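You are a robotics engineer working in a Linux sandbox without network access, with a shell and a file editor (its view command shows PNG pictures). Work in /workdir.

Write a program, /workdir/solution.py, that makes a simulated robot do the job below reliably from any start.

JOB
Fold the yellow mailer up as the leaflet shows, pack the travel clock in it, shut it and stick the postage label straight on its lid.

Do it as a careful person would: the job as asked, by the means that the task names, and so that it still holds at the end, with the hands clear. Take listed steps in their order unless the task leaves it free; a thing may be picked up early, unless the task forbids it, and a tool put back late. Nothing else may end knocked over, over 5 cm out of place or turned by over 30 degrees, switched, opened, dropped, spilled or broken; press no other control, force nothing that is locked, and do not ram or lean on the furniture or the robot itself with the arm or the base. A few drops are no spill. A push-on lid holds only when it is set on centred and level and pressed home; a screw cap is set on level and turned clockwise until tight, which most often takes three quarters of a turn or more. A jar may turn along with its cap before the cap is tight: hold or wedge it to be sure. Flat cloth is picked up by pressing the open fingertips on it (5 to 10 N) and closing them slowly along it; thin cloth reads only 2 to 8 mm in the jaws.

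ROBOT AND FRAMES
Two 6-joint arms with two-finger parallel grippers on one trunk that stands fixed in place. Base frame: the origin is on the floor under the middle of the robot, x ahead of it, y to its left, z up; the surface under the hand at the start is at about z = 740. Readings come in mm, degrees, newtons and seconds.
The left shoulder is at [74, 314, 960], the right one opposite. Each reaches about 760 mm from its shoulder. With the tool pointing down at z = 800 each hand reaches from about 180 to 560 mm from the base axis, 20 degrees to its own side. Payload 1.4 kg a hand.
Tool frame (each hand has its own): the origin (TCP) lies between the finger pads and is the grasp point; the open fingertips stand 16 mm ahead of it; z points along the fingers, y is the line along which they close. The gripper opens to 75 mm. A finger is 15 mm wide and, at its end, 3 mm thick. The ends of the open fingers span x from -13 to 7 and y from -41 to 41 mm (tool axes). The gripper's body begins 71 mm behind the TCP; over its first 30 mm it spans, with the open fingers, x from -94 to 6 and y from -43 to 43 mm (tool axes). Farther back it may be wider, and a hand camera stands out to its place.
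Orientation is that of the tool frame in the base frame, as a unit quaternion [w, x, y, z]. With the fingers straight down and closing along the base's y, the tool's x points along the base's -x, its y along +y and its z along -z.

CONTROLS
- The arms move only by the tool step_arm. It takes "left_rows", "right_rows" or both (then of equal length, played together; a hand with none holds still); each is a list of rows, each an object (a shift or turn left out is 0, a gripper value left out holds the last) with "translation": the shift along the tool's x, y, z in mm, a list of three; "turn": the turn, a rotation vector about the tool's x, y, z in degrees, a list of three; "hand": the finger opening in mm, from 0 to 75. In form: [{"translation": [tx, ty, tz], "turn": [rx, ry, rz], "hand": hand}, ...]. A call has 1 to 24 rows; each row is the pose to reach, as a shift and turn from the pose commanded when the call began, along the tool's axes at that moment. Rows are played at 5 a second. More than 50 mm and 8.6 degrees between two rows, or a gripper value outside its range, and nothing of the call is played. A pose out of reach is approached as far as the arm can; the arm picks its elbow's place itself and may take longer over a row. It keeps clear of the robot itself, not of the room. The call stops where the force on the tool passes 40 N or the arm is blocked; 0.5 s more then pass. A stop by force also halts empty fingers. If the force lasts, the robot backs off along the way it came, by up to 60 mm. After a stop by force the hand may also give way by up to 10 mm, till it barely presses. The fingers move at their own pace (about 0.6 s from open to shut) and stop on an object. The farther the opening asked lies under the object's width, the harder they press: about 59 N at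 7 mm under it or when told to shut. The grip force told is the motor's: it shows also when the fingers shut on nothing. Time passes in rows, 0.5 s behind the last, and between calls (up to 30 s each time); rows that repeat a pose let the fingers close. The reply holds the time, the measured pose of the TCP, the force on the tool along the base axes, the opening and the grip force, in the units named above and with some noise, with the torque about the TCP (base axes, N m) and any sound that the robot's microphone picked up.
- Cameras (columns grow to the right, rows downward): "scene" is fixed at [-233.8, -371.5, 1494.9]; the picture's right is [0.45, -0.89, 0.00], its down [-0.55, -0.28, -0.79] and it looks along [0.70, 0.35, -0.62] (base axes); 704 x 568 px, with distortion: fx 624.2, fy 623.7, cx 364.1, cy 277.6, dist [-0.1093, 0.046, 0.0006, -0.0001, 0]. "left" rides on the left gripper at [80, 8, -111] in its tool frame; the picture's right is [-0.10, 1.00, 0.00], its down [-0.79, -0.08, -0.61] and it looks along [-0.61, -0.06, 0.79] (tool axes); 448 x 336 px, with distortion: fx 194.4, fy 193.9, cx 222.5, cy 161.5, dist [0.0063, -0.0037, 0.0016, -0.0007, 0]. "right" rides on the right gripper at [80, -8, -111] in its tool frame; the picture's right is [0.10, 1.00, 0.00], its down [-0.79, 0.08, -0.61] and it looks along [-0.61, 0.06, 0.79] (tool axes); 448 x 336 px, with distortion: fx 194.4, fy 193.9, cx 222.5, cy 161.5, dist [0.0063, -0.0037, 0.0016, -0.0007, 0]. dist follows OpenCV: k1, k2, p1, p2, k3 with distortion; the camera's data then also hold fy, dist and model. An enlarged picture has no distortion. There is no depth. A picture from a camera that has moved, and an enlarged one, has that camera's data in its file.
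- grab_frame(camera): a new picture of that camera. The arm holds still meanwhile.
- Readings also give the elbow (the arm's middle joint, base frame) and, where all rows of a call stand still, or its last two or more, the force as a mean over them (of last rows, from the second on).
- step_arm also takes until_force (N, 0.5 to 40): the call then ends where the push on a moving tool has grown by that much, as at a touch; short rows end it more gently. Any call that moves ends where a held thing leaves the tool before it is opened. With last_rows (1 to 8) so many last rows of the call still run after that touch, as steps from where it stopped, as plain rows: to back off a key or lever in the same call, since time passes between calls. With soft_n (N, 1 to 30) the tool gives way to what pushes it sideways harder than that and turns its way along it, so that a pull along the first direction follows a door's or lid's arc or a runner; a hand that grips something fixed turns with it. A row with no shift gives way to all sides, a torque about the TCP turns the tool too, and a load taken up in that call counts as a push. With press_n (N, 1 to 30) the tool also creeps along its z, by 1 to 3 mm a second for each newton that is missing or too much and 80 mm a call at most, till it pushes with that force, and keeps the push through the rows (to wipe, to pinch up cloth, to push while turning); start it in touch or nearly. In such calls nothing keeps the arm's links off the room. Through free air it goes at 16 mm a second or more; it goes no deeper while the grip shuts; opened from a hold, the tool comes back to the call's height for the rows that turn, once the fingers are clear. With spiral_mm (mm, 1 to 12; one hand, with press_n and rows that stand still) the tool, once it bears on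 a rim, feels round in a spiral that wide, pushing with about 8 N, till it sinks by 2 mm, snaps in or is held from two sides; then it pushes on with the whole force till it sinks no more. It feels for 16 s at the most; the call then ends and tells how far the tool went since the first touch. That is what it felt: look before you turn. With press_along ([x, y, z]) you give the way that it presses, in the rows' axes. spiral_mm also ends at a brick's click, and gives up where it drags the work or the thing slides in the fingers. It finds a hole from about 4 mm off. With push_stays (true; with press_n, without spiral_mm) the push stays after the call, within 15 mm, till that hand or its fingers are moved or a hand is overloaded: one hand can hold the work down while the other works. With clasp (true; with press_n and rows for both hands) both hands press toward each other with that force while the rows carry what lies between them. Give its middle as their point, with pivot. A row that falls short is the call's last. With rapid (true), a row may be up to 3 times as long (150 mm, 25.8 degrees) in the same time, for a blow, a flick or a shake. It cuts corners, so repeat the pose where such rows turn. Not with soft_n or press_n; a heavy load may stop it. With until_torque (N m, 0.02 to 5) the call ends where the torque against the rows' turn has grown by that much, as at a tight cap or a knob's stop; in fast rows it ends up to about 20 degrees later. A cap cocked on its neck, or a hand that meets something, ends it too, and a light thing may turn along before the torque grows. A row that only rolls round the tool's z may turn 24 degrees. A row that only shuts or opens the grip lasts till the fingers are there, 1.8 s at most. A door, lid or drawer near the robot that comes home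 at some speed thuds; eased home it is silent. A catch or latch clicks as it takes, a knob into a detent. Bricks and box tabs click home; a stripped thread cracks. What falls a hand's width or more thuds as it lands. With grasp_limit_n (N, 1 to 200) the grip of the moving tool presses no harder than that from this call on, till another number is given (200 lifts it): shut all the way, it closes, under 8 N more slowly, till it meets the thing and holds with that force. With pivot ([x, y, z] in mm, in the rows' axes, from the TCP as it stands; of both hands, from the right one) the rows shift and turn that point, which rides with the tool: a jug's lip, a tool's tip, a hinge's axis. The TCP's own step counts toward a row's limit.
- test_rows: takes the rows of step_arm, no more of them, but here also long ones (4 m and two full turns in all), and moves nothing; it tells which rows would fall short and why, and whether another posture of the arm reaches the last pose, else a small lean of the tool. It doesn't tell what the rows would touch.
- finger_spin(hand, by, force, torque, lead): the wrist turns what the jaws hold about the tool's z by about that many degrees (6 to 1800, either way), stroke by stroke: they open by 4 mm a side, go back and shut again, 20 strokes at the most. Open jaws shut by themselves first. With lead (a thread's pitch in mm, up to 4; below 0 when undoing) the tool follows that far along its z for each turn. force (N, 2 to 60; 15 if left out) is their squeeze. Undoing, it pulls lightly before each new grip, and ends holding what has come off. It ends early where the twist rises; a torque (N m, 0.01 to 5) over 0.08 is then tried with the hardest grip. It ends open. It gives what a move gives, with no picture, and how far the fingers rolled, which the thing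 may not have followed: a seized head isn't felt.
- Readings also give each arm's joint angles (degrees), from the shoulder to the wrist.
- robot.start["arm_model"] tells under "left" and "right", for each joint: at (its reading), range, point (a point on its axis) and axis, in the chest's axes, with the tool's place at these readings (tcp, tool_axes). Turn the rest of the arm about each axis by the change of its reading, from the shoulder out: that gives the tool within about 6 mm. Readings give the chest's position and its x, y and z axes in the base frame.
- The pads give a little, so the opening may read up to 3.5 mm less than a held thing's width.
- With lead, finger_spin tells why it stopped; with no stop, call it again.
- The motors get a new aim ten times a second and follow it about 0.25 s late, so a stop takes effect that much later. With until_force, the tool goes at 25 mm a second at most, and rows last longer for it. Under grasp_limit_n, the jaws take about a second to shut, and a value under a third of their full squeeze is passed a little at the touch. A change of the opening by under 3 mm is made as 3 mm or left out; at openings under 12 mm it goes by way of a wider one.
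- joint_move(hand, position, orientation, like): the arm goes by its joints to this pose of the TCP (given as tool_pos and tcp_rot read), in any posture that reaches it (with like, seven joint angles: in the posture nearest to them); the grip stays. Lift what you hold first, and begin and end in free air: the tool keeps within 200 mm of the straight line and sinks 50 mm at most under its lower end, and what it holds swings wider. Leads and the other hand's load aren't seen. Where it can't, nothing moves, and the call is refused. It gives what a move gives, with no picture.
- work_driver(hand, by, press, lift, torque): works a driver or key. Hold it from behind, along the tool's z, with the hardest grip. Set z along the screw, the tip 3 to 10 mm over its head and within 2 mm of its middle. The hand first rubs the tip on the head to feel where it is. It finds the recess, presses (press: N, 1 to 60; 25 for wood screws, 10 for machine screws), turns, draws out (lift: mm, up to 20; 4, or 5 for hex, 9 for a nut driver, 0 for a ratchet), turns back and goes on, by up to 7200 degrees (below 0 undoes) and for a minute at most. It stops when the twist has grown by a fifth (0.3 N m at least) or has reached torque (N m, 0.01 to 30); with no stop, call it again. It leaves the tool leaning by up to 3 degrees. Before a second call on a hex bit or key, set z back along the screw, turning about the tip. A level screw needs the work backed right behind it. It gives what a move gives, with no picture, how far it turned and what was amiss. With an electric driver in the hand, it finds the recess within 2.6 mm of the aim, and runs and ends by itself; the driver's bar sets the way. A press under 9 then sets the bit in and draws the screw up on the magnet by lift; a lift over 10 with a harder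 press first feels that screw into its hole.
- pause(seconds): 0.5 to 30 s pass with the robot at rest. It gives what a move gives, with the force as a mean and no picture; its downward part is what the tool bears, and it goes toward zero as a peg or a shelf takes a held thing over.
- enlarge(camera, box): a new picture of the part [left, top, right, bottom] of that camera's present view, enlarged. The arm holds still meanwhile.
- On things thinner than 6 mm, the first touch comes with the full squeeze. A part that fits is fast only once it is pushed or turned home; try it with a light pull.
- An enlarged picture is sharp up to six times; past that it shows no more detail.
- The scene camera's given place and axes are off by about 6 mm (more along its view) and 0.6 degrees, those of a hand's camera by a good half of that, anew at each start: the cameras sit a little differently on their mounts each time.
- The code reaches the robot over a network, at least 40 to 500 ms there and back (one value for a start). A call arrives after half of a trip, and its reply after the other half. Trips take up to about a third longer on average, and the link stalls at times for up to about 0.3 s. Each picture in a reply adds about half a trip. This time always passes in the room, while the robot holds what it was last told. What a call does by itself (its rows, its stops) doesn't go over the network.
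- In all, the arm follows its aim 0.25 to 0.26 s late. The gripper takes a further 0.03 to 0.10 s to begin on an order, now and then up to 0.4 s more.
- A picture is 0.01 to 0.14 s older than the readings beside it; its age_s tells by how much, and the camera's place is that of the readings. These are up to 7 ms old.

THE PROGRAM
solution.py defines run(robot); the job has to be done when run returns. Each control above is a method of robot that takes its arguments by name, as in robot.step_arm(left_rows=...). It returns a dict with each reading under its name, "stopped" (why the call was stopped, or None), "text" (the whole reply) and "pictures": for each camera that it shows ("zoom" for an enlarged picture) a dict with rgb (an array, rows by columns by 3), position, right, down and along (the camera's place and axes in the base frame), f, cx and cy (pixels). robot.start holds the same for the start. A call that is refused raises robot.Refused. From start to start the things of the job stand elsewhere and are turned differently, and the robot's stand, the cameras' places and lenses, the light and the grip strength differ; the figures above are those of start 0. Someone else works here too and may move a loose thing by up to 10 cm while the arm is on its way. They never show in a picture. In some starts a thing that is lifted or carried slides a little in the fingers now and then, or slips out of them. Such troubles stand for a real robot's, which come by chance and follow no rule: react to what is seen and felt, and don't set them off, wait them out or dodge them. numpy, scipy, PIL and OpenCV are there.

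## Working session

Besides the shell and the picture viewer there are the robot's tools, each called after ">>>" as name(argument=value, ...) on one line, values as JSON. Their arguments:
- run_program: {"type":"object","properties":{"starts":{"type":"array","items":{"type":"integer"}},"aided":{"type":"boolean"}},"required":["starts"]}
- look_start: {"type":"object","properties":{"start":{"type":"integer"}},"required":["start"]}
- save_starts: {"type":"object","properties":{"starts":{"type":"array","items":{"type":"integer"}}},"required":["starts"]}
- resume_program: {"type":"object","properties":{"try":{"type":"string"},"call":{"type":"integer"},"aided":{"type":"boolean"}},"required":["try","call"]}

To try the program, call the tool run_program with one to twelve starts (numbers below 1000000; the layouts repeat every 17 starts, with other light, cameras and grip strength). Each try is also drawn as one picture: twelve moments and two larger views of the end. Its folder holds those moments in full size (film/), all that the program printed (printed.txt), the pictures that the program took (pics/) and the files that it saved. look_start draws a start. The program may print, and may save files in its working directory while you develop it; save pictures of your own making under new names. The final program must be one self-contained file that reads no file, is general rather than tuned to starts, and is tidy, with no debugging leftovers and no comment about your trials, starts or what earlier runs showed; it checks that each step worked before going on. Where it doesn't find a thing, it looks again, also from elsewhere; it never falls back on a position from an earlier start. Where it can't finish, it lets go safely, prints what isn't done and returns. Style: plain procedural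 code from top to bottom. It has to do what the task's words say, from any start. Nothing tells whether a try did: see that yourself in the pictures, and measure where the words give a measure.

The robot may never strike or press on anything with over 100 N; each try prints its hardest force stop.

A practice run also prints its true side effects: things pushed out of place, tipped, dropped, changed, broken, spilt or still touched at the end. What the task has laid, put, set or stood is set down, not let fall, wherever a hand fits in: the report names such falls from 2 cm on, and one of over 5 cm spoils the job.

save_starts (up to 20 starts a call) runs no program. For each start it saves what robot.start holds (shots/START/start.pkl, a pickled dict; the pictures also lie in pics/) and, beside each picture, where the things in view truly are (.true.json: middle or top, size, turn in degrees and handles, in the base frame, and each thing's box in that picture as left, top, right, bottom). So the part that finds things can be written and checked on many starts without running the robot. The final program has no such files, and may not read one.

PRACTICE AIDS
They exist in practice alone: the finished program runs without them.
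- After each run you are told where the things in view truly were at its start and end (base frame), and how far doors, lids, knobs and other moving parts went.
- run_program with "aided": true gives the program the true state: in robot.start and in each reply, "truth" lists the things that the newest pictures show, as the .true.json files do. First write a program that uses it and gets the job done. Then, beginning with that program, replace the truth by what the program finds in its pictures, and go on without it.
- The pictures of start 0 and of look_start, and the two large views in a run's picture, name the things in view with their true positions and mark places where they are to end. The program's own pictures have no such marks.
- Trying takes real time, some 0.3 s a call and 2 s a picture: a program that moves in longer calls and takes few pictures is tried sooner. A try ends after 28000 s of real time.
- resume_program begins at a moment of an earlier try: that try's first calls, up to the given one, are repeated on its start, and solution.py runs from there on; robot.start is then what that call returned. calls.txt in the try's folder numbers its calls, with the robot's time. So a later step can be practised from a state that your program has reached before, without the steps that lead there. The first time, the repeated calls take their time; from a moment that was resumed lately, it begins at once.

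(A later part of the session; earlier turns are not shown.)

```bash
cd /workdir && cat src/g_fold.py
```

```text
# ---------------------------------------------------------------- folding

# A crease springs back the less, the longer it is held.
SET_TIME = 15


def own(side, p):
    """A point or direction in the mailer's frame, given with x toward the hand's own side."""
    return np.array([SIGN[side] * p[0], p[1], p[2]], float)


def pad(side, gap=0, x=6.5, z=17.4):
    """A point on the outer finger's pad (the inner finger's with a negative gap); by default its foremost corner."""
    return np.array([x, -SIGN[side] * gap / 2, z])


def at(side, p, heading=90, lean=0, tilt=0, point=None):
    """Tool pose that puts a point of the tool at a place on the mailer (x toward the hand's own side)."""
    return S['M'] @ tip_at(own(side, p), rot(Z, 90) @ hand_axes(side, heading, lean, tilt), pad(side) if point is None else point)


def raised(T, height):
    return pose([0, 0, height]) @ T


def rise(side, height, hand=None):
    go(side, raised(S['aim'][side], height), hand)


def parked(side):
    return at(side, (165, -20, 135), 60, 25)


def shifted(T, x=0, y=0, z=0):
    """A pose shifted along the mailer's axes."""
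    return pose(S['M'][:3, :3] @ [x, y, z]) @ T


def hold_down(side, x, y, gap=50, lean=40, force=16, heading=90, before=0, z=CARD):
    """Press the mailer on the table with both fingertips, coming down that much before the place."""
    T = at(side, (x, y, z), heading, lean)
    go(side, [shifted(T, 0, -before, 70), shifted(T, 0, -before, 12), raised(T, 8)], gap)
    go(side, [raised(T, -1), (T, -force * Z)], rows=3)


def let_up(side, height=70, before=0):
    T = S['aim'][side]
    go(side, [(T, S['push'][side][2] / 2 * Z), T, raised(T, 3), raised(T, 8), shifted(T, 0, -before, 12), shifted(T, 0, -before, height)])


def catch_edge(side, x, y, heading, finger, gap, force):
    """Get a fingertip under a flat panel: press the pad on its edge and rock the finger on the table."""
    inward = finger * np.array([-cosd(heading), -sind(heading), 0])
    push = own(side, force * inward)

    def stance(past, z, lean=0, tilt=10, turn=10):
        return at(side, np.array([x, y, z]) + past * inward, heading + finger * turn, lean, finger * tilt, pad(side, finger * gap))
    go(side, [stance(-11, 50), stance(-10, 8)], gap)
    go(side, [(stance(past, 0), share * push - 2.5 * Z) for past, share in ((-10, 0), (2, .4), (-1, 1))], mm=4, rows=3)
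    go(side, [(stance(-1, 0, 22, 10, 9), push - 1.5 * Z), (stance(1, 0, 38, 26, 0), push)], rows=4)


def turn_up(side, x, y, heading, finger, length, force, top, seconds=0, start=0):
    """Get a finger behind a panel's free edge, turn the panel up about its crease and let it spring back."""
    gap = 40 if heading < 45 else 32
    inward = finger * np.array([-cosd(heading), -sind(heading), 0])

    def stance(a, load=1, back=0):
        out, along = sind(a) * Z - cosd(a) * inward, cosd(a) * Z + sind(a) * inward
        overlap = np.interp(a, [45, 85], [5, 10]) * out if start < 10 else 12 * (sind(max(a, 60)) * Z - cosd(max(a, 60)) * inward)
        p = np.array([x, y, CARD / 2]) + (length - back) * inward + length * out - overlap - 2 * along
        push = force * np.interp(a, [0, 130], [.75, 1.3]) * along - np.interp(a, [20, 45, 85], [3.5, 2.2, 0]) * out
        tilt = finger * np.interp(a, [50, 95, 130], [26, 0, -10])
        return at(side, p, heading, 38, tilt, pad(side, finger * gap)), own(side, load * push)
    if start < 10:
        catch_edge(side, x, y, heading, finger, gap, force + 3.6)
    else:
        outside = stance(start, 0, 15)[0]
        go(side, [raised(outside, 28), outside], gap)
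        go(side, [stance(start, 0), stance(start + 3, .8)], mm=6, rows=2)
    go(side, [stance(a) for a in np.linspace(max(25, start), top, int(top / 12))], mm=6)
    if seconds:
        wait(seconds)
    go(side, [stance(.85 * top, .6), stance(.7 * top, .3), stance(.55 * top, 0), stance(.35 * top, 0), stance(.35 * top, 0, 22)], rows=2)


def reach_axes(side, places):
    """An orientation, as upright as may be, in which the shut fingertips reach all these places with room to spare."""
    for lean in (10, 0, 22, 34, -10):
        for heading in (30, 60, 5, 85):
            R = hand_axes(side, heading, lean)
            if all(wrist_points(side, tip_at(p + d, R)) is not None for p in places for d in (0, 70 * Z, (-25, 0, -25))):
                return R
    return None


def touch_spots(goal):
    """For each hand a spot on the flat blank, far from the other hand's, with its way to the goal and the hand's orientation."""
    spots = [(x, y, CARD) for x, y in mirrored([(115, 0), (165, 0), (105, 75), (60, -70), (55, 150), (30, 205)])]
    here, there, middle = apply(S['M'], spots), apply(goal, spots), apply(S['M'], [0, 50, 0])

    def rank(pair):
        apart = min(here[pair[0], 1] - here[pair[1], 1], there[pair[0], 1] - there[pair[1], 1], 215)
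        return .2 * np.linalg.norm(here[pair] - middle, axis=1).sum() + .3 * np.linalg.norm(here[pair].mean(0) - middle) - apart
    for pair in sorted(map(list, np.ndindex(len(spots), len(spots))), key=rank)[:14]:
        turns = [reach_axes(side, [1.2 * here[k] - .2 * there[k], 1.35 * there[k] - .35 * here[k]]) for side, k in zip(SIDES, pair)]
        if all(R is not None for R in turns):
            return zip(SIDES, here[pair], there[pair] - here[pair], turns)
    raise Failed('the flat mailer is out of reach')


def slide_blank(goal):
    """Drag the flat blank to a place with two fingertips. It follows them by about 70 %, so go in strokes."""
    marks = [(-110, 0, 0), (110, 0, 0), (0, 150, 0)]
    for _ in range(14):
        miss = np.linalg.norm(apply(goal, marks) - apply(S['M'], marks), axis=1).max()
        if miss < 14:
            return
        downs, strokes = [], []
        for side, p, d, R in touch_spots(between(S['M'], goal, min(1, 80 / miss))):
            A, B = tip_at(p - .2 * d, R, pad(side)), tip_at(p + 1.2 * d + 4 * d / miss, R, pad(side))
            push = S['M'][:3, :3].T @ (2.2 * d / max(np.linalg.norm(d), 8) - 6 * Z)
            downs.append([raised(A, 60), raised(A, 8)])
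            strokes.append([(A, -6 * Z), (A, push), (B, push), (B, -4 * Z), raised(B, 12)])
        move(*downs, hands=(0, 0))
        move(*strokes, mm=15, rows=2)
        find_blank()
    raise Failed('the flat mailer could not be slid to the working place')


def take_front_wall(side, height, lean):
    T = at(side, (45, -51.5 - height * cosd(S['angles']['front']), height), 90, lean, S['angles']['front'] - 89)
    go(side, raised(T, 85 - height), 30)
    go(side, [T, (T, None, 0)], rows=3)


def slide_box(goal):
    """Slide the mailer to a place: by its front wall while the lid is open, else between both hands."""
    if S['angles']['lid'] < 20:
        go('left', parked('left'))
        take_front_wall('right', 35, 28)
        go('right', goal @ inv(S['M']) @ S['aim']['right'], mm=8, rows=3)
        S['M'] = goal
        back_out('right')
        return
    for M, stops, mm in ((S['M'], ((125, 80, 0), (110, 32, 0)), 35), (S['M'], ((91, 32, 0), (90, 32, 3)), 6),
                         (goal, ((90, 32, 3),), 8), (goal, ((90, 32, 0), (110, 32, 0), (125, 80, 0)), 15)):
        S['M'] = M
        move(*[[(at(side, (x, -8, z), 90, 20, -15, pad(side, 0, -3)), own(side, -force * X), 50) for x, z, force in stops]
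               for side in SIDES], mm=mm, rows=3)


def raise_wing():
    move(at('left', (140, 110, 80), 10, 5, 10), at('right', (60, 135, 90), 90, 35))
    hold_down('right', 35, 148, 70, 35, 20)
    turn_up('left', 116.8, 156, 0, 1, 40.2, 2.4, 88)
    rise('left', 50)
    let_up('right', 70)
    S['angles']['left wing'] = 45


def break_creases():
    """Lift the blank by its left wing against the held front wall, then against the held floor."""
    def handle(a, crease=51.5, x=92, load=0):
        T = S['M'] @ about([0, crease, CARD / 2], X, a) @ inv(S['M']) @ on_panel('left wing', -x, 158)
        return T @ tip_at([0, 0, 0], rot(Z, 4) @ axes(X, x=-Y)), load * np.array([0, -sind(a), cosd(a)])

    def drag(x):
        S['M'] = flat(x, S['place'][1, 3], -90)
        go('left', handle(0), mm=10, rows=3)
    move(raised(handle(0, x=150)[0], 40), at('right', (60, -60, 90), 90, 38))
    go('left', [handle(0, x=135), handle(0)], 22, mm=20)
    grip('left', 0)
    drag(max(S['place'][0, 3], S['edge'] + 82))
    hold_down('right', 30, -70, 14, 38, 20)
    go('left', [handle(a, -51.5, load=1) for a in (15, 30, 45, 57, 68, 68, 68, 68)] + [handle(a, -51.5) for a in (54, 40, 26)], mm=25)
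    let_up('right', 50)
    go('left', handle(0), mm=25)
    drag(S['place'][0, 3])
    hold_down('right', 0, 5, 50, 38, 16)
    go('left', [handle(a, load=1.8) for a in (15, 32, 50, 68)], mm=15, hold=10)
    go('left', [handle(50), handle(33)], mm=15)
    grip('left', 22)
    go('left', handle(33, x=150))
    let_up('right', 90)
    rise('left', 50)
    S['angles'].update(front=27, back=32)


def twist_wing(side, angle, rest):
    """Take a wing of the upright lid by its faces and turn it to an angle, then back to where it will rest."""
    def handle(a, r=27):
        T = on_panel(name, SIGN[side] * (76.6 + r), 163, angles={name: a})
        return T @ pose(R=axes(own(side, (-1, -1, 0)), x=own(side, (1, -1, 0))))
    name = side + ' wing'
    now = S['angles'].get(name, 0)
    go(side, [raised(handle(now, 75), 15), handle(now)], 36)
    grip(side, 0)
    go(side, [handle(a) for a in np.linspace(now, angle, 9)[1:]], hold=8)
    go(side, [handle(a) for a in np.linspace(angle, rest, 4)[1:]])
    grip(side, 30)
    go(side, raised(handle(rest, 75), 15))
    S['angles'][name] = rest


def set_back_wall():
    def behind(a, x=86):
        r, drop = (133, 20) if a < 90 else (113, 0)
        T = at('right', (x, 56 + r * cosd(a), r * sind(a) - drop), np.interp(a, [45, 90], [90, 100]), 38)
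        return T, np.interp(a - rest, [0, 15, 100], [0, 1.6, 2.1]) * np.array([0, -sind(max(a, 90)), cosd(max(a, 90))])
    rest = S['angles']['back']
    first = pose(S['M'][:3, 1] * 16) @ behind(rest)[0]
    move(at('left', (180, 0, 90), 90, 35), [at('right', (120, 40, 120), 90, 38), pose(S['M'][:3, :3] @ [25, 0, 55]) @ first])
    hold_down('left', 172, 0, 70, 35, 25)
    go('right', first, 0)
    go('right', [behind(a) for a in np.linspace(rest, 90, 5)], mm=15)
    go('right', [behind(a) for a in np.linspace(102, 148, 5)], mm=15)
    wait(SET_TIME)
    go('right', [(behind(a)[0], None) for a in (130, 110, 90, 68)] + [behind(68, 140)[0]], mm=20)
    let_up('left')
    S['angles']['back'] = 82


def watch(side, target=(70, 0, 25), heading=45, lean=28, distance=120):
    """Tool pose from which the hand's camera sees a place past the fingertips."""
    return at(side, target, heading, lean, point=[0, 0, 16 + distance])


def set_front_wall():
    move(at('left', (100, -35, 90), 70, 34), at('right', (90, -70, 90), 90, 38), hands=(14, 32))
    hold_down('left', 42, 11, 14, 36, 25, 70, 35)
    turn_up('right', 45, -99.6, 90, -1, 48.1, 4, 146, SET_TIME, S['angles']['front'])
    rise('right', 60)
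    go('right', parked('right'))
    let_up('left', 70, 30)
    S['angles']['front'] = 70


def hold_box(side):
    """Make room with the other hand, then press on the floor between the walls, or on the front wall once that is fast."""
    go(OTHER[side], at(OTHER[side], (160, -25, 110), 45, 20))
    if 'front' in S['locked']:
        take_front_wall(side, 25, 36)
        go(side, S['aim'][side], push=-15 * Z, rows=3)
    else:
        hold_down(side, 45, -12, 24, 31, 20, 81, 9)


def release_box(side, height=70):
    if 'front' in S['locked']:
        back_out(side, 30, 55)
    else:
        let_up(side, height)


def fold_ear(side, wall):
    """Sweep an ear far past its right angle with a fingertip, low down so that its wall stays put."""
    def stance(a, load=1, r=39, wider=0):
        if wall == 'back':
            gap, breaking, posture = 0, 1, (0, np.interp(a, [0, 50], [0, 38]), np.interp(r, [42, 62], [26, 16]))
        else:
            gap, breaking, posture = 32 + wider, 2.6, (88, np.interp(a, [0, 80], [20, 44]), np.interp(a, [60, 120], [-27, -12]))
        T = inv(S['M']) @ on_panel(name, SIGN[side] * (84.9 + r), np.interp(a, [0, 70], [64, 70]) * way, -2, {name: a})
        force = load * np.interp(a, [0, 12, 30, 60, 130], [0, breaking, breaking, 1.2, 1.5])
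        return at(side, own(side, T[:3, 3]), *posture, pad(side, -gap, 3)), force * T[:3, 2], gap
    name, way = '%s %s ear' % (side, wall), 1 if wall == 'back' else -1
    first = stance(-14, 0, 63, 20)
    go(side, [(raised(first[0], 60), *first[1:]), first, stance(-21, 0, 42, 20)])
    go(side, [stance(a) for a in (0, 12, 25, 40, 60, 80, 100, 116, 130)], rows=2)
    wait(SET_TIME)
    go(side, [stance(115, .5, 36), stance(90, 0, 35), stance(65, 0, 36), stance(45, 0)], rows=3)
    rise(side, 60)
    S['angles'][name] = 83


def fold_ears(side, least):
    hold_box(OTHER[side])
    if S['angles'][side + ' wing'] > 22:
        twist_wing(side, -25, 5)
    for wall in ('front', 'back') if S['angles'][side + ' front ear'] < least else ('back',):
        go(side, at(side, (150, -25, 105), 50, 20))
        fold_ear(side, wall)
    go(side, watch(side, (95, 0, 25), 60))
    release_box(OTHER[side])


def raise_side_wall(side):
    hold_box(OTHER[side])
    turn_up(side, 193, 0, 0, 1, 104.5, 1.1, 95)
    rise(side, 60)
    release_box(OTHER[side])
    S['angles'].update({side + ' outer': 43, side + ' top': 3, side + ' inner': 3})


def rolling(side, outer, roll, tilt, force, gap, r=41, inward=0):
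    """The hand with its inner fingertip on the inner wall, at these angles of the outer wall and of the roll."""
    top = min(.7 * roll, 75)
    T = inv(S['M']) @ on_panel(side + ' inner', SIGN[side] * (143.1 + r), 0, -2,
                               {side + ' outer': outer, side + ' top': top, side + ' inner': roll - top})
    return at(side, own(side, T[:3, 3]), 0, 34, tilt, pad(side, -gap)), force * T[:3, 2] - own(side, inward * X), gap


def roll_side_wall(side):
    """Stand the side wall up with the inner finger and roll it over the ears."""
    rest, roll = S['angles'][side + ' outer'], S['angles'][side + ' top'] + S['angles'][side + ' inner']
    if roll < 45:
        first = rolling(side, max(rest - 18, 10), 0, 22, 0, 14, 56)
        go(side, [raised(first[0], 50), first], 14)
        go(side, [rolling(side, *p) for p in ((rest - 5, 0, 22, .5, 14, 41, 1), (70, 8, 20, 1.1, 14), (86, 16, 15, 1.2, 14))], mm=10)
        go(side, [rolling(side, 86, 16 + gap / 8, 15, 1.2, gap) for gap in range(20, 57, 6)])
        way = [(86, 50, 15, 1.5, 56), (86, 75, 15, 1.8, 56), (86, 95, 15, 2, 56)]
    else:
        first = rolling(side, rest - 6, roll - 6, 24, 0, 64)
        go(side, [raised(first[0], 40), first], 64)
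        way = [(rest + 6, roll, 24, 1, 52), (78, roll, 18, 1.8, 52)]
    go(side, [rolling(side, *p) for p in way + [(86, 110, 15, 2.2, 56), (86, 125, 15, 2.2, 56), (88, 135, 10, 1, 45)]], mm=6)


def pinch_side_wall(side):
    way = [rolling(side, 89, a, tilt, 1, gap) for a, tilt, gap in ((150, 6, 34), (162, 3, 26))]
    go(side, way + [(at(side, (84, 0, 11), 0, 33, 1), -2 * Z, gap) for gap in (18, 0)], rows=3)
    grip(side, 0, grasp_limit_n=30)


def stand_wall(side, wall):
    """Take the front or back wall by its ear and turn it upright."""
    def handle(a, bend=70):
        R = axes(-way * own(side, (sind(lean), cosd(lean), 0)), x=way * own(side, X))
        return on_panel(ear, SIGN[side] * (124 + 3 * way), 69 * way, angles={wall: a, ear: bend}) @ tip_at([0, 0, 0], R, pad(side))
    way, now, ear = 1 if wall == 'back' else -1, S['angles'][wall], '%s %s ear' % (side, wall)
    lean = 31 + 12 * way
    for bend in (70, 48):
        go(side, [handle(90, bend) @ pose(-58 * Z), handle(now, bend)], 34 - 4 * way)
        grip(side, 0)
        if opening(side) > 1:
            break
    go(side, [(handle(a), -f * Z) for a, f in ((now, 3), ((now + 90) / 2, 8), (91, 10), (90, 1))] + [handle(90, 86)], rows=2)
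    grip(side, 22)
    go(side, [handle(90, 80) @ pose(-20 * Z), handle(90, 68) @ pose(-50 * Z)])
    S['angles'][wall] = max(now, 82)


def seat_tab(side):
    """Rock the pinch inward and back: the inner fingertip rubs the inner wall down until its tab sits in the slot."""
    def stance(a):
        return at(side, (80, -3, 11 - a / 8), 0, 31, -a, pad(side, -9 - .6 * a))
    go(side, (S['aim'][side], -10 * Z), rows=3, grasp_limit_n=36)
    for angles in ((4, 8), (12, 16), (20, 24)):
        go(side, [(stance(a), own(side, (2, 0, -18))) for a in angles], rows=3)
    go(side, [(stance(10), -14 * Z), (stance(0), -6 * Z)], rows=3, grasp_limit_n=30)


def lock_side_wall(side):
    """Roll a side wall over the ears and seat its tab; the other hand stands the front and back walls up if they are still loose."""
    def stand_walls():
        for wall in loose:
            stand_wall(other, wall)
        go(other, parked(other))
    other, clicks = OTHER[side], S['clicks']
    loose = [wall for wall in ('front', 'back') if wall not in S['locked']]
    hold_box(other)
    roll_side_wall(side)
    S['angles'].update({side + ' outer': 52, side + ' top': 33, side + ' inner': 70, side + ' front ear': 82, side + ' back ear': 82})
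    release_box(other, 62)
    try:
        stand_walls()
        pinch_side_wall(side)
        for _ in range(3):
            stand_walls()
            seat_tab(side)
            if S['clicks'] > clicks:
                break
        if loose:
            seat_tab(side)
    finally:
        if S['clicks'] > clicks:
            S['locked'] |= {side + part for part in (' outer', ' top', ' inner', ' front ear', ' back ear')} | {'front', 'back'}
            S['angles'].update(dict.fromkeys(S['locked'], 90))
    go(side, S['aim'][side], 34, rows=4, grasp_limit_n=200)
    go(side, [at(side, (84, -5, 40), 0, 34, -5), at(side, (86, -5, 80), 0, 34)], 54)
```

```bash
cd /workdir && cat src/j_main.py; cat src/b_arm.py
```

```text
# ---------------------------------------------------------------- the job

def inspect(ranges=None, shapes=()):
    """Look at the mailer with both hands, from other places too if it is not made out."""
    low, shapes = S['angles']['back'] < 55, [dict(S['angles']), *shapes]
    for aside, heading, distance in ((0, 45, 120), (25, 25, 150), (35, 65, 140)):
        attempt(move, *[(watch(side, (70 + aside, 70 * low, 25), heading, 28, distance), None, 75) for side in SIDES])
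        anchor()
        views = [prepare(look(side)) for side in SIDES]
        if survey(views, ranges or {}, shapes) > .7:
            return views
    raise Failed('the mailer is not in the shape expected')


def keep_in_place():
    """Bring the mailer back to the working place if it has wandered off; the later steps allow more slack."""
    off, slack = inv(S['place']) @ S['M'], 1 + ('right outer' in S['locked']) + (S['angles']['lid'] > 60)
    if S['angles']['front'] > 55 and not (abs(off[0, 3]) < 12 * slack and -6 - slack < off[1, 3] < 17 * slack and abs(yaw_of(off)) < 4 * slack):
        attempt(slide_box, S['place'])
        inspect({'lid': (20, 92), 'tuck': (30, 102)} if S['angles']['lid'] > 20 else None)


def attempt(step, *args):
    """Do a step; where an arm is held up, let go and give None."""
    try:
        return step(*args)
    except Halted:
        let_go()


def perform(ranges, step, *args):
    """Do a step on the mailer and look at what came of it; ranges tells which creases may have moved and how far."""
    keep_in_place()
    before = dict(S['angles'])
    attempt(step, *args)
    return inspect(ranges, [before, {name: (angle + S['angles'][name]) / 2 for name, angle in before.items()}])


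def achieve(least, ranges, step, *args):
    """Repeat a step until the pictures show these creases folded at least so far."""
    for tries_left in range(5, -1, -1):
        if all(S['angles'][name] >= angle for name, angle in least.items()):
            return
        if tries_left:
            perform({**{name: (-8, 100) for name in least}, **ranges}, step, *args)
    raise Failed('these parts would not stay folded: ' + ', '.join(least))


def table_edge(views):
    """How far ahead the table begins, in front of the working place."""
    x, y = np.meshgrid(np.arange(210, max(apply(S['M'], RIM)[:, 0].min() + 20, 240), 2), np.arange(-40, 161, 20))
    edges = []
    for view in views:
        light = np.log(10 + sample(np.float32(view['rgb'].max(2)), project(view, np.dstack([x, y, np.full(x.shape, TABLE)]))))
        places, heights = strongest(light[:, 6:] - light[:, :-6], x[0, 3:-3])
        edges += list(np.where(heights > .15, places, 0))
    return np.median(edges)


def prepare_table():
    """Slide the blank to where both hands reach all round it, clear of the label feeder and of the clock."""
    calibrate(4, 45)
    feeder = apply(seek('right', spot_label, 'label'), [(e[0], e[1] + 39, 0) for e in edge_points(rectangle([120, 124]), 8)])
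    clock = seek('left', spot_clock, 'clock')[:3, 3]
    S['edge'] = table_edge(find_blank())
    x = np.clip(S['edge'] + 52, 365, 380)
    least = np.max(feeder[:, 1] + np.interp(feeder[:, 0] - x, [5, 40, 205, 235], [282, 238, 232, 130]))
    most = clock[1] - np.interp(clock[0] - x, [70, 120], [265, 205])
    y = np.clip(max(least, min(50, most)), 0, 200)
    note('place', S['edge'], least, most, x, y)
    if y > most:
        attempt(move_clock, [x + 120, max(clock[1], y + 225)])
        find_blank()
    S['place'] = flat(x, y, -90)
    slide_blank(flat(max(328, S['edge'] + 12), y, -90))
    calibrate(11, 0)


def raise_walls():
    achieve({'left wing': 30}, {}, raise_wing)
    achieve({'back': 22, 'front': 11}, {'left wing': (20, 72)}, break_creases)
    achieve({'back': 70}, {'lid': (-8, 24), 'left wing': (20, 72)}, set_back_wall)
    achieve({'front': 60}, {'front': (0, 84)}, set_front_wall)


def ears(side, value):
    return {side + ' front ear': value, side + ' back ear': value}


def turn_ears_in(side, least):
    """Fold a side's ears until they rest so far in that the rising side wall does not wedge under them."""
    ranges = {**ears(side, (-8, 100)), 'front': (54, 86), 'back': (58, 86), side + ' wing': (-20, 60)}
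    for angle in (least, 72):
        if any(S['angles'][name] < angle for name in ears(side, None)):
            perform(ranges, fold_ears, side, angle)
    achieve(ears(side, 60), ranges, fold_ears, side, 60)


def close_side(side):
    wall = side + ' outer'
    for tries in range(6):
        if S['angles'][wall] < 25:
            turn_ears_in(side, 83 if tries else 74)
            perform({wall: (-8, 100)}, raise_side_wall, side)
        if S['angles'][wall] >= 25:
            perform({wall: (0, 92), side + ' inner': (0, 120), **ears(OTHER[side], (20, 100))}, lock_side_wall, side)
        if wall in S['locked']:
            return
    raise Failed('the %s wall did not click home' % side)


def close_sides():
    S['place'][0, 3] = np.interp(S['place'][1, 3], [110, 190], [388, 380])
    for side in SIDES:
        turn_ears_in(side, 74)
    for side in SIDES:
        close_side(side)


def pack():
    S['place'] = flat(380, np.clip(S['place'][1, 3], 20, 90), -90)
    for _ in range(4):
        if clock_packed(perform({'left wing': (-40, 40), 'right wing': (-40, 40)}, pack_clock)):
            return
    raise Failed('the clock did not get into the mailer')


def shut():
    for side in SIDES:
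        achieve({side + ' wing': 68}, {}, fold_wing, side)
    achieve({'tuck': 47}, {'lid': (-8, 24)}, bend_tuck)
    for _ in range(4):
        achieve({'lid': 66}, {'tuck': (30, 102)}, lower_lid)
        attempt(press_lid)
        inspect({'lid': (20, 92), 'tuck': (30, 102)})
        if S['angles']['lid'] > 85:
            return
    raise Failed('the lid would not stay shut')


def stick_label():
    keep_in_place()
    for _ in range(3):
        L = attempt(take_label)
        if L is not None:
            attempt(lay_label, L)
            if all(fit_label(view, label_goal(), LYING) is None for view in inspect()):
                raise Failed('the label does not lie flat on the lid')
            return
    raise Failed('the label could not be taken from the feeder')


def let_go():
    """Take the load off both hands, open them and bring them up and away."""
    for side in SIDES:
        settle(side)
    for way in ('open', 'back', 'up', 'away'):
        for side in SIDES:
            T, gap = S['aim'][side], opening(side) + 22 * (opening(side) > S['hand'][side] + 1)
            stop = {'open': [T, (T, None, gap)], 'back': raised(T @ pose(-25 * Z), 15), 'up': raised(T, max(0, 930 - T[2, 3])),
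                    'away': (tip_at([300, 50 - SIGN[side] * 270, 970], hand_axes(side, 20, 15)), None, 75)}[way]
            try:
                go(side, stop, rows=3, grasp_limit_n=200)
            except Halted:
                settle(side)
        if way in ('up', 'away'):
            anchor()


def run(robot):
    steps = [(prepare_table, 'laying out the blank'), (raise_walls, 'raising the front and back walls'),
             (close_sides, 'closing the side walls'), (pack, 'packing the clock'), (shut, 'shutting the lid'),
             (stick_label, 'sticking on the label')]
    begin(robot)
    try:
        while steps:
            steps[0][0]()
            steps.pop(0)
        print('The mailer is folded, packed, shut and labelled.')
    except (Failed, robot.Refused) as trouble:
        print('Stopped: %s. Not done: %s.' % (trouble, ', '.join(name for _, name in steps)))
    let_go()
# ---------------------------------------------------------------- arms

JOINTS = [0, 1, 3, 4, 5, 6]
STIFFNESS = np.array([80, 80, 80, 10, 10, 10.])
# The soft wrist joints trail the others, so they are commanded ahead by this share of a row.
WRIST_LEAD = np.array([0, 0, 0, .44, .44, .44])
# An arm's calibration: joint offsets, base pose, camera mount, sag per N m, link stretch.
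CAL_SPREAD = np.r_[1.3, 2, 2, 3, 2, 3, 8, 5, 4, .4, .5, .4, 3.5, 3, 3.5, .3, .4, .3, .1, .15, .8, .4, .7, .7]


def chain(side, q, stretch=(0, 0)):
    """Tool pose, joint points and joint axes of the nominal arm."""
    m = S['model'][side]
    T, points, directions = pose(S['chest']), [], []
    for k in range(6):
        if k in (2, 3):
            T = T @ pose(stretch[k - 2] * unit(m['point'][k] - m['point'][k - 1]))
        points.append(apply(T, m['point'][k]))
        directions.append(T[:3, :3] @ m['axis'][k])
        T = T @ about(m['point'][k], m['axis'][k], q[k] - m['at'][k])
    return T @ m['tool'], np.array(points), np.array(directions)


def weight_torque(side, q):
    """Rough torque of the arm's own weight on each joint."""
    T, p, a = chain(side, q)
    centres = np.array([p[0], (p[1] + p[2]) / 2, (p[2] + p[3]) / 2, p[4], p[5], apply(T, [-44, 0, -85])])
    weights = np.array([0, 1.47, .98, .47, .4, .7]) * 9.81e-3
    levers = [weights[k:] @ (centres[k:] - p[k]) for k in range(6)]
    return np.array([r[0] * a[k, 1] - r[1] * a[k, 0] for k, r in enumerate(levers)])


def true_chain(side, q, cal, torque):
    T, p, a = chain(side, q + cal[:6] + np.r_[0, cal[18:22], 0] * torque, cal[22:24])
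    shoulder = pose(p[0])
    B = shoulder @ twist(cal[6:12]) @ inv(shoulder)
    return B @ T, apply(B, p), a @ B[:3, :3].T


def solve(side, goal, q):
    """Joint readings at which the tool truly stands at the goal, and how far it falls short."""
    m = S['model'][side]
    q = np.array(q, float)
    for _ in range(25):
        T, p, a = true_chain(side, q, S['cal'][side], weight_torque(side, q))
        tip = apply(T, TIP)
        miss = np.r_[apply(goal, TIP) - tip, rotvec(goal[:3, :3] @ T[:3, :3].T)]
        jac = np.c_[np.radians(np.cross(a, tip - p)), a].T
        for _ in range(2):
            step = np.linalg.solve(jac.T @ jac + 1e-3 * np.eye(6), jac.T @ miss)
            jac = jac * ~(((q <= m['low']) & (step < 0)) | ((q >= m['high']) & (step > 0)))
        step *= min(1, 15 / max(np.abs(step).max(), 1e-9))
        q, before = np.clip(q + step, m['low'], m['high']), q
        if np.abs(q - before).max() < .05:
            break
    return q, np.linalg.norm(miss)


def joints(side):
    return np.array(S['reply'][side + '_joint angles'], float)[JOINTS]


def read_pose(side):
    w, x, y, z = S['reply'][side + '_tcp_rot']
    return pose(S['reply'][side + '_tool_pos'], Rotation.from_quat([x, y, z, w]).as_matrix())


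def reading(side):
    """The arm's joint angles, their loads, and what the read pose has beyond these rounded angles."""
    q = joints(side)
    return q, weight_torque(side, q), inv(chain(side, q)[0]) @ read_pose(side)


def tool(side, read=None, cal=None):
    """Where the tool truly is, by the readings and the calibration."""
    q, torque, fine = read or reading(side)
    return true_chain(side, q, S['cal'][side] if cal is None else cal, torque)[0] @ fine


def opening(side):
    return S['reply'][side + '_opening']


def settle(side):
    """Go on from where the tool is."""
    S['q'][side] = joints(side)
    S['aim'][side] = tool(side)
    S['push'][side] = np.zeros(3)


def begin(robot):
    start = robot.start
    S.update(robot=robot, reply=start, chest=np.round(start['chest position']), clicks=0, locked=set(), adrift=set(),
             angles=dict.fromkeys(NAMES[1:], 0))
    for key in ('model', 'cal', 'mount', 'cmd', 'q', 'aim', 'hand', 'way', 'lag', 'lags', 'push'):
        S[key] = {}
    for side in SIDES:
        m = start['arm_model'][side]
        limits = np.array(m['range'], float)[JOINTS]
        S['model'][side] = {
            'at': np.array(m['at'], float)[JOINTS], 'point': np.array(m['point'], float)[JOINTS],
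            'axis': np.array([unit(m['axis'][j]) for j in JOINTS]), 'low': limits[:, 0] + [3, 3, 15, 3, 3, 3],
            'high': limits[:, 1] - 3,
            'tool': pose(m['tcp'], Rotation.from_matrix(np.array(m['tool_axes']).T).as_matrix())}
        S['cal'][side] = np.zeros(len(CAL_SPREAD))
        S['mount'][side] = inv(read_pose(side)) @ camera_pose(start['pictures'][side])
        S['hand'][side] = opening(side)
        S['way'][side] = np.zeros(6)
        S['lag'][side] = np.zeros((3, 6))
        S['lags'][side] = []
        S['cmd'][side] = read_pose(side)
        settle(side)


def command(side, goal, push):
    """The joint angles to command so that the soft arm comes to rest at the goal, its fingertips pushing with that force."""
    q = solve(side, goal, S['q'][side])[0]
    S['way'][side] = np.clip(S['way'][side] + (q - S['q'][side]) / .15, -1, 1)
    S['q'][side] = q
    friction, sag, bias = S['lag'][side]
    T, p, a = chain(side, q)
    strain = np.degrees(np.cross(a, apply(T, TIP) - p) @ push / 1000 / STIFFNESS)
    return q + friction * S['way'][side] + sag * weight_torque(side, q) + bias + strain


def learn_lag(side):
    """With the arm at rest in free air, update its joints' friction and sag."""
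    q = joints(side)
    T, p, a = chain(side, q)
    now, cmd = read_pose(side), S['cmd'][side]
    jac = np.c_[np.radians(np.cross(a, now[:3, 3] - p)), a].T
    behind = np.linalg.solve(jac, np.r_[cmd[:3, 3] - now[:3, 3], rotvec(cmd[:3, :3] @ now[:3, :3].T)])
    S['lags'][side].append((behind, S['way'][side].copy(), weight_torque(side, q)))
    behind, way, torque = map(np.array, zip(*S['lags'][side]))
    for k in range(6):
        A = np.r_[np.c_[way[:, k], torque[:, k], np.ones(len(way))], np.diag([.7, .5, 1.])]
        S['lag'][side][:, k] = np.linalg.lstsq(A, np.r_[np.clip(behind[:, k], -2.5, 2.5), .15, 0, 0], rcond=None)[0]


def cut_rows(targets):
    """Cut the way through the commanded poses into rows, each with the number of targets that it has reached."""
    rows, last = [], dict(S['cmd'])
    for i, target in enumerate(targets[:25]):
        moves = [untwist(inv(last[side]) @ T) for side, (T, _) in target.items()]
        parts = 1 + int(max(max(np.linalg.norm(d[:3]) / 47, np.linalg.norm(d[3:]) / 8.3) for d in moves))
        for k in range(1, parts + 1):
            rows.append((i + k // parts, {side: (between(last[side], T, k / parts), hand) for side, (T, hand) in target.items()}))
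        last.update({side: T for side, (T, _) in target.items()})
    return rows[:24 if len(rows) <= 24 else 20]


def send(rows, options):
    """Play rows of commanded poses in one call. Gives the number of targets reached."""
    arguments = {}
    for _, row in rows:
        for side, (T, hand) in row.items():
            d = untwist(inv(S['cmd'][side]) @ T)
            arguments.setdefault(side + '_rows', []).append({'translation': d[:3].tolist(), 'turn': d[3:].tolist()})
            if hand is not None:
                arguments[side + '_rows'][-1]['hand'] = S['hand'][side] = float(np.clip(hand, 0, 75))
    S['reply'] = S['robot'].step_arm(**arguments, **options)
    S['clicks'] += 'click' in S['reply']['text']
    if S['reply']['stopped']:
        S['cmd'] = {side: read_pose(side) for side in SIDES}
        heard()
        parted = re.search(r'row (\d+) \((\w+) hand\): the held thing left', S['reply']['stopped'])
        if parted and opening(parted[2]) > 1:
            return max(0, rows[int(parted[1]) - 1][0] - 1)
        S['adrift'] |= set(SIDES)
        raise Halted('an arm was stopped')
    short = re.search(r'(\w+) hand out of reach.*?row (\d+): [^;]*; short by ([\d.]+) mm and ([\d.]+) deg', S['reply']['text'])
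    for reached, row in rows[:int(short[2]) if short else None]:
        before = dict(S['cmd'])
        S['cmd'].update({side: T for side, (T, _) in row.items()})
    heard()
    if short:
        side, miss = short[1], np.hypot(float(short[3]), float(short[4]))
        length = np.linalg.norm(untwist(inv(before[side]) @ S['cmd'][side]))
        S['cmd'][side] = between(S['cmd'][side], before[side], miss / max(length, miss, 1))
        S['adrift'].add(side)
        if miss > 4:
            raise Halted('an arm fell short')
    return reached


def anchor():
    """In free air, command a tool's pose outright if a row that fell short has left it uncertain."""
    for side in sorted(S['adrift']):
        x, y, z, w = Rotation.from_matrix(S['cmd'][side][:3, :3]).as_quat()
        try:
            S['reply'] = S['robot'].joint_move(hand=side, position=S['cmd'][side][:3, 3].tolist(), orientation=[w, x, y, z],
                                               like=S['reply'][side + '_joint angles'])
        except S['robot'].Refused:
            continue
        S['adrift'].remove(side)


def play(paths, **options):
    """Play paths (side: list of (true pose, opening, push)) together."""
    goals = [{side: path[min(i, len(path) - 1)] for side, path in paths.items()} for i in range(max(map(len, paths.values())))]
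    angles = []
    for goal in goals:
        angles.append({side: command(side, T, push) for side, (T, _, push) in goal.items()})
        planned(goal)
    targets = [{side: (chain(side, q[side] + WRIST_LEAD * (later[side] - q[side]))[0], goal[side][1]) for side in paths}
               for goal, q, later in zip(goals, angles, angles[1:] + angles[-1:])]
    for side in paths:
        S['aim'][side], _, S['push'][side] = paths[side][-1]
    resting = {side: (T, None) for side, T in S['cmd'].items()}
    while targets:
        targets = targets[send(cut_rows(targets), options):]
        if S['reply']['stopped']:
            targets = [{**resting, **target} for target in targets]


def move(left=None, right=None, hands=(None, None), pushes=(None, None), mm=35, rows=1, hold=0, **options):
    """Move either or both tools through a pose or a list of poses, at most mm a row and at least rows a leg.

    A pose in a list may be a tuple (pose, push) or (pose, push, opening). Pushes are in the mailer's axes."""
    ways = {}
    for side, way, hand, push in zip(SIDES, (left, right), hands, pushes):
        if way is not None:
            ways[side] = [(S['aim'][side], S['push'][side], None)]
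            for stop in way if isinstance(way, list) else [way]:
                T, force, gap = (stop + (hand,))[:3] if isinstance(stop, tuple) else (stop, push, hand)
                ways[side].append((T, np.zeros(3) if force is None else S['M'][:3, :3] @ force, gap))
    paths = {side: [] for side in ways}
    for i in range(1, max(map(len, ways.values()))):
        legs = {side: (way[min(i - 1, len(way) - 1)], way[min(i, len(way) - 1)]) for side, way in ways.items()}
        count = max(rows, 1 + int(max(max(np.linalg.norm(apply(b[0], TIP) - apply(a[0], TIP)) / (mm + .01),
                                          np.linalg.norm(untwist(inv(a[0]) @ b[0])[3:]) / 7.6) for a, b in legs.values())))
        for side, (a, b) in legs.items():
            paths[side] += [(between(a[0], b[0], t), b[2], a[1] + t * (b[1] - a[1])) for t in np.arange(1, count + 1) / count]
    return play({side: path + path[-1:] * hold for side, path in paths.items()}, **options)


def go(side, way, hand=None, push=None, **options):
    return move(**{side: way}, hands=(hand, hand), pushes=(push, push), **options)


def grip(side, hand, rows=2, **options):
    return play({side: [(S['aim'][side], hand, S['push'][side])] * rows}, **options)


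def wait(seconds):
    S['reply'] = S['robot'].pause(seconds=seconds)
    heard()


def hand_axes(side, heading, lean=0, tilt=0, roll=0):
    """Fingers down, leaning toward a heading (degrees inward from straight ahead), the camera behind them.

    A tilt turns the pad of the outer finger upward."""
    R = rot(Z, SIGN[side] * heading) @ rot(X, SIGN[side] * tilt) @ rot(Y, -lean) @ axes(-Z, x=-X)
    return R @ rot(Z, -SIGN[side] * roll)


def hand_parts(gap):
    """The hand's shape in the tool frame, as the corners of convex parts."""
    def block(xs, ys, zs):
        return [(x, y, z) for x in xs for y in ys for z in zs]
    sections = [(16.5, -3, 2), (-20, -37, 9), (-38, -53, 17), (-52, -90, 27), (-66, -90, 27)]
    parts = [block((-92, 8), (-45, 45), (-66, -86)), block((-70, -18), (-26, 26), (-86, -200)),
             block((-18, 105), (-20, 20), (-104, -138))]
    for s in (-1, 1):
        parts += [[p for z, x, y in sections[k:k + 2] for p in block((x, 7.5), (s * gap / 2, s * (gap / 2 + y)), (z,))] for k in range(4)]
    return np.array(parts, float)


def wrist_points(side, T, gap=0):
    """Where the wrist would be with the tool at T; None if that is out of reach or the hand would meet the trunk."""
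    q, short = solve(side, T, [SIGN[side] * 35, 50, 70, 60, 90, 0])
    corners, wrist = apply(T, hand_parts(gap).reshape(-1, 3)), chain(side, q)[1][3:]
    if short > 1 or wrist[0, 0] < 160 or ((corners[:, 0] < 170) & (corners[:, 2] < 855)).any():
        return None
    return np.r_[wrist, apply(T, [[-44, 0, -70], [50, 0, -120]])]
```

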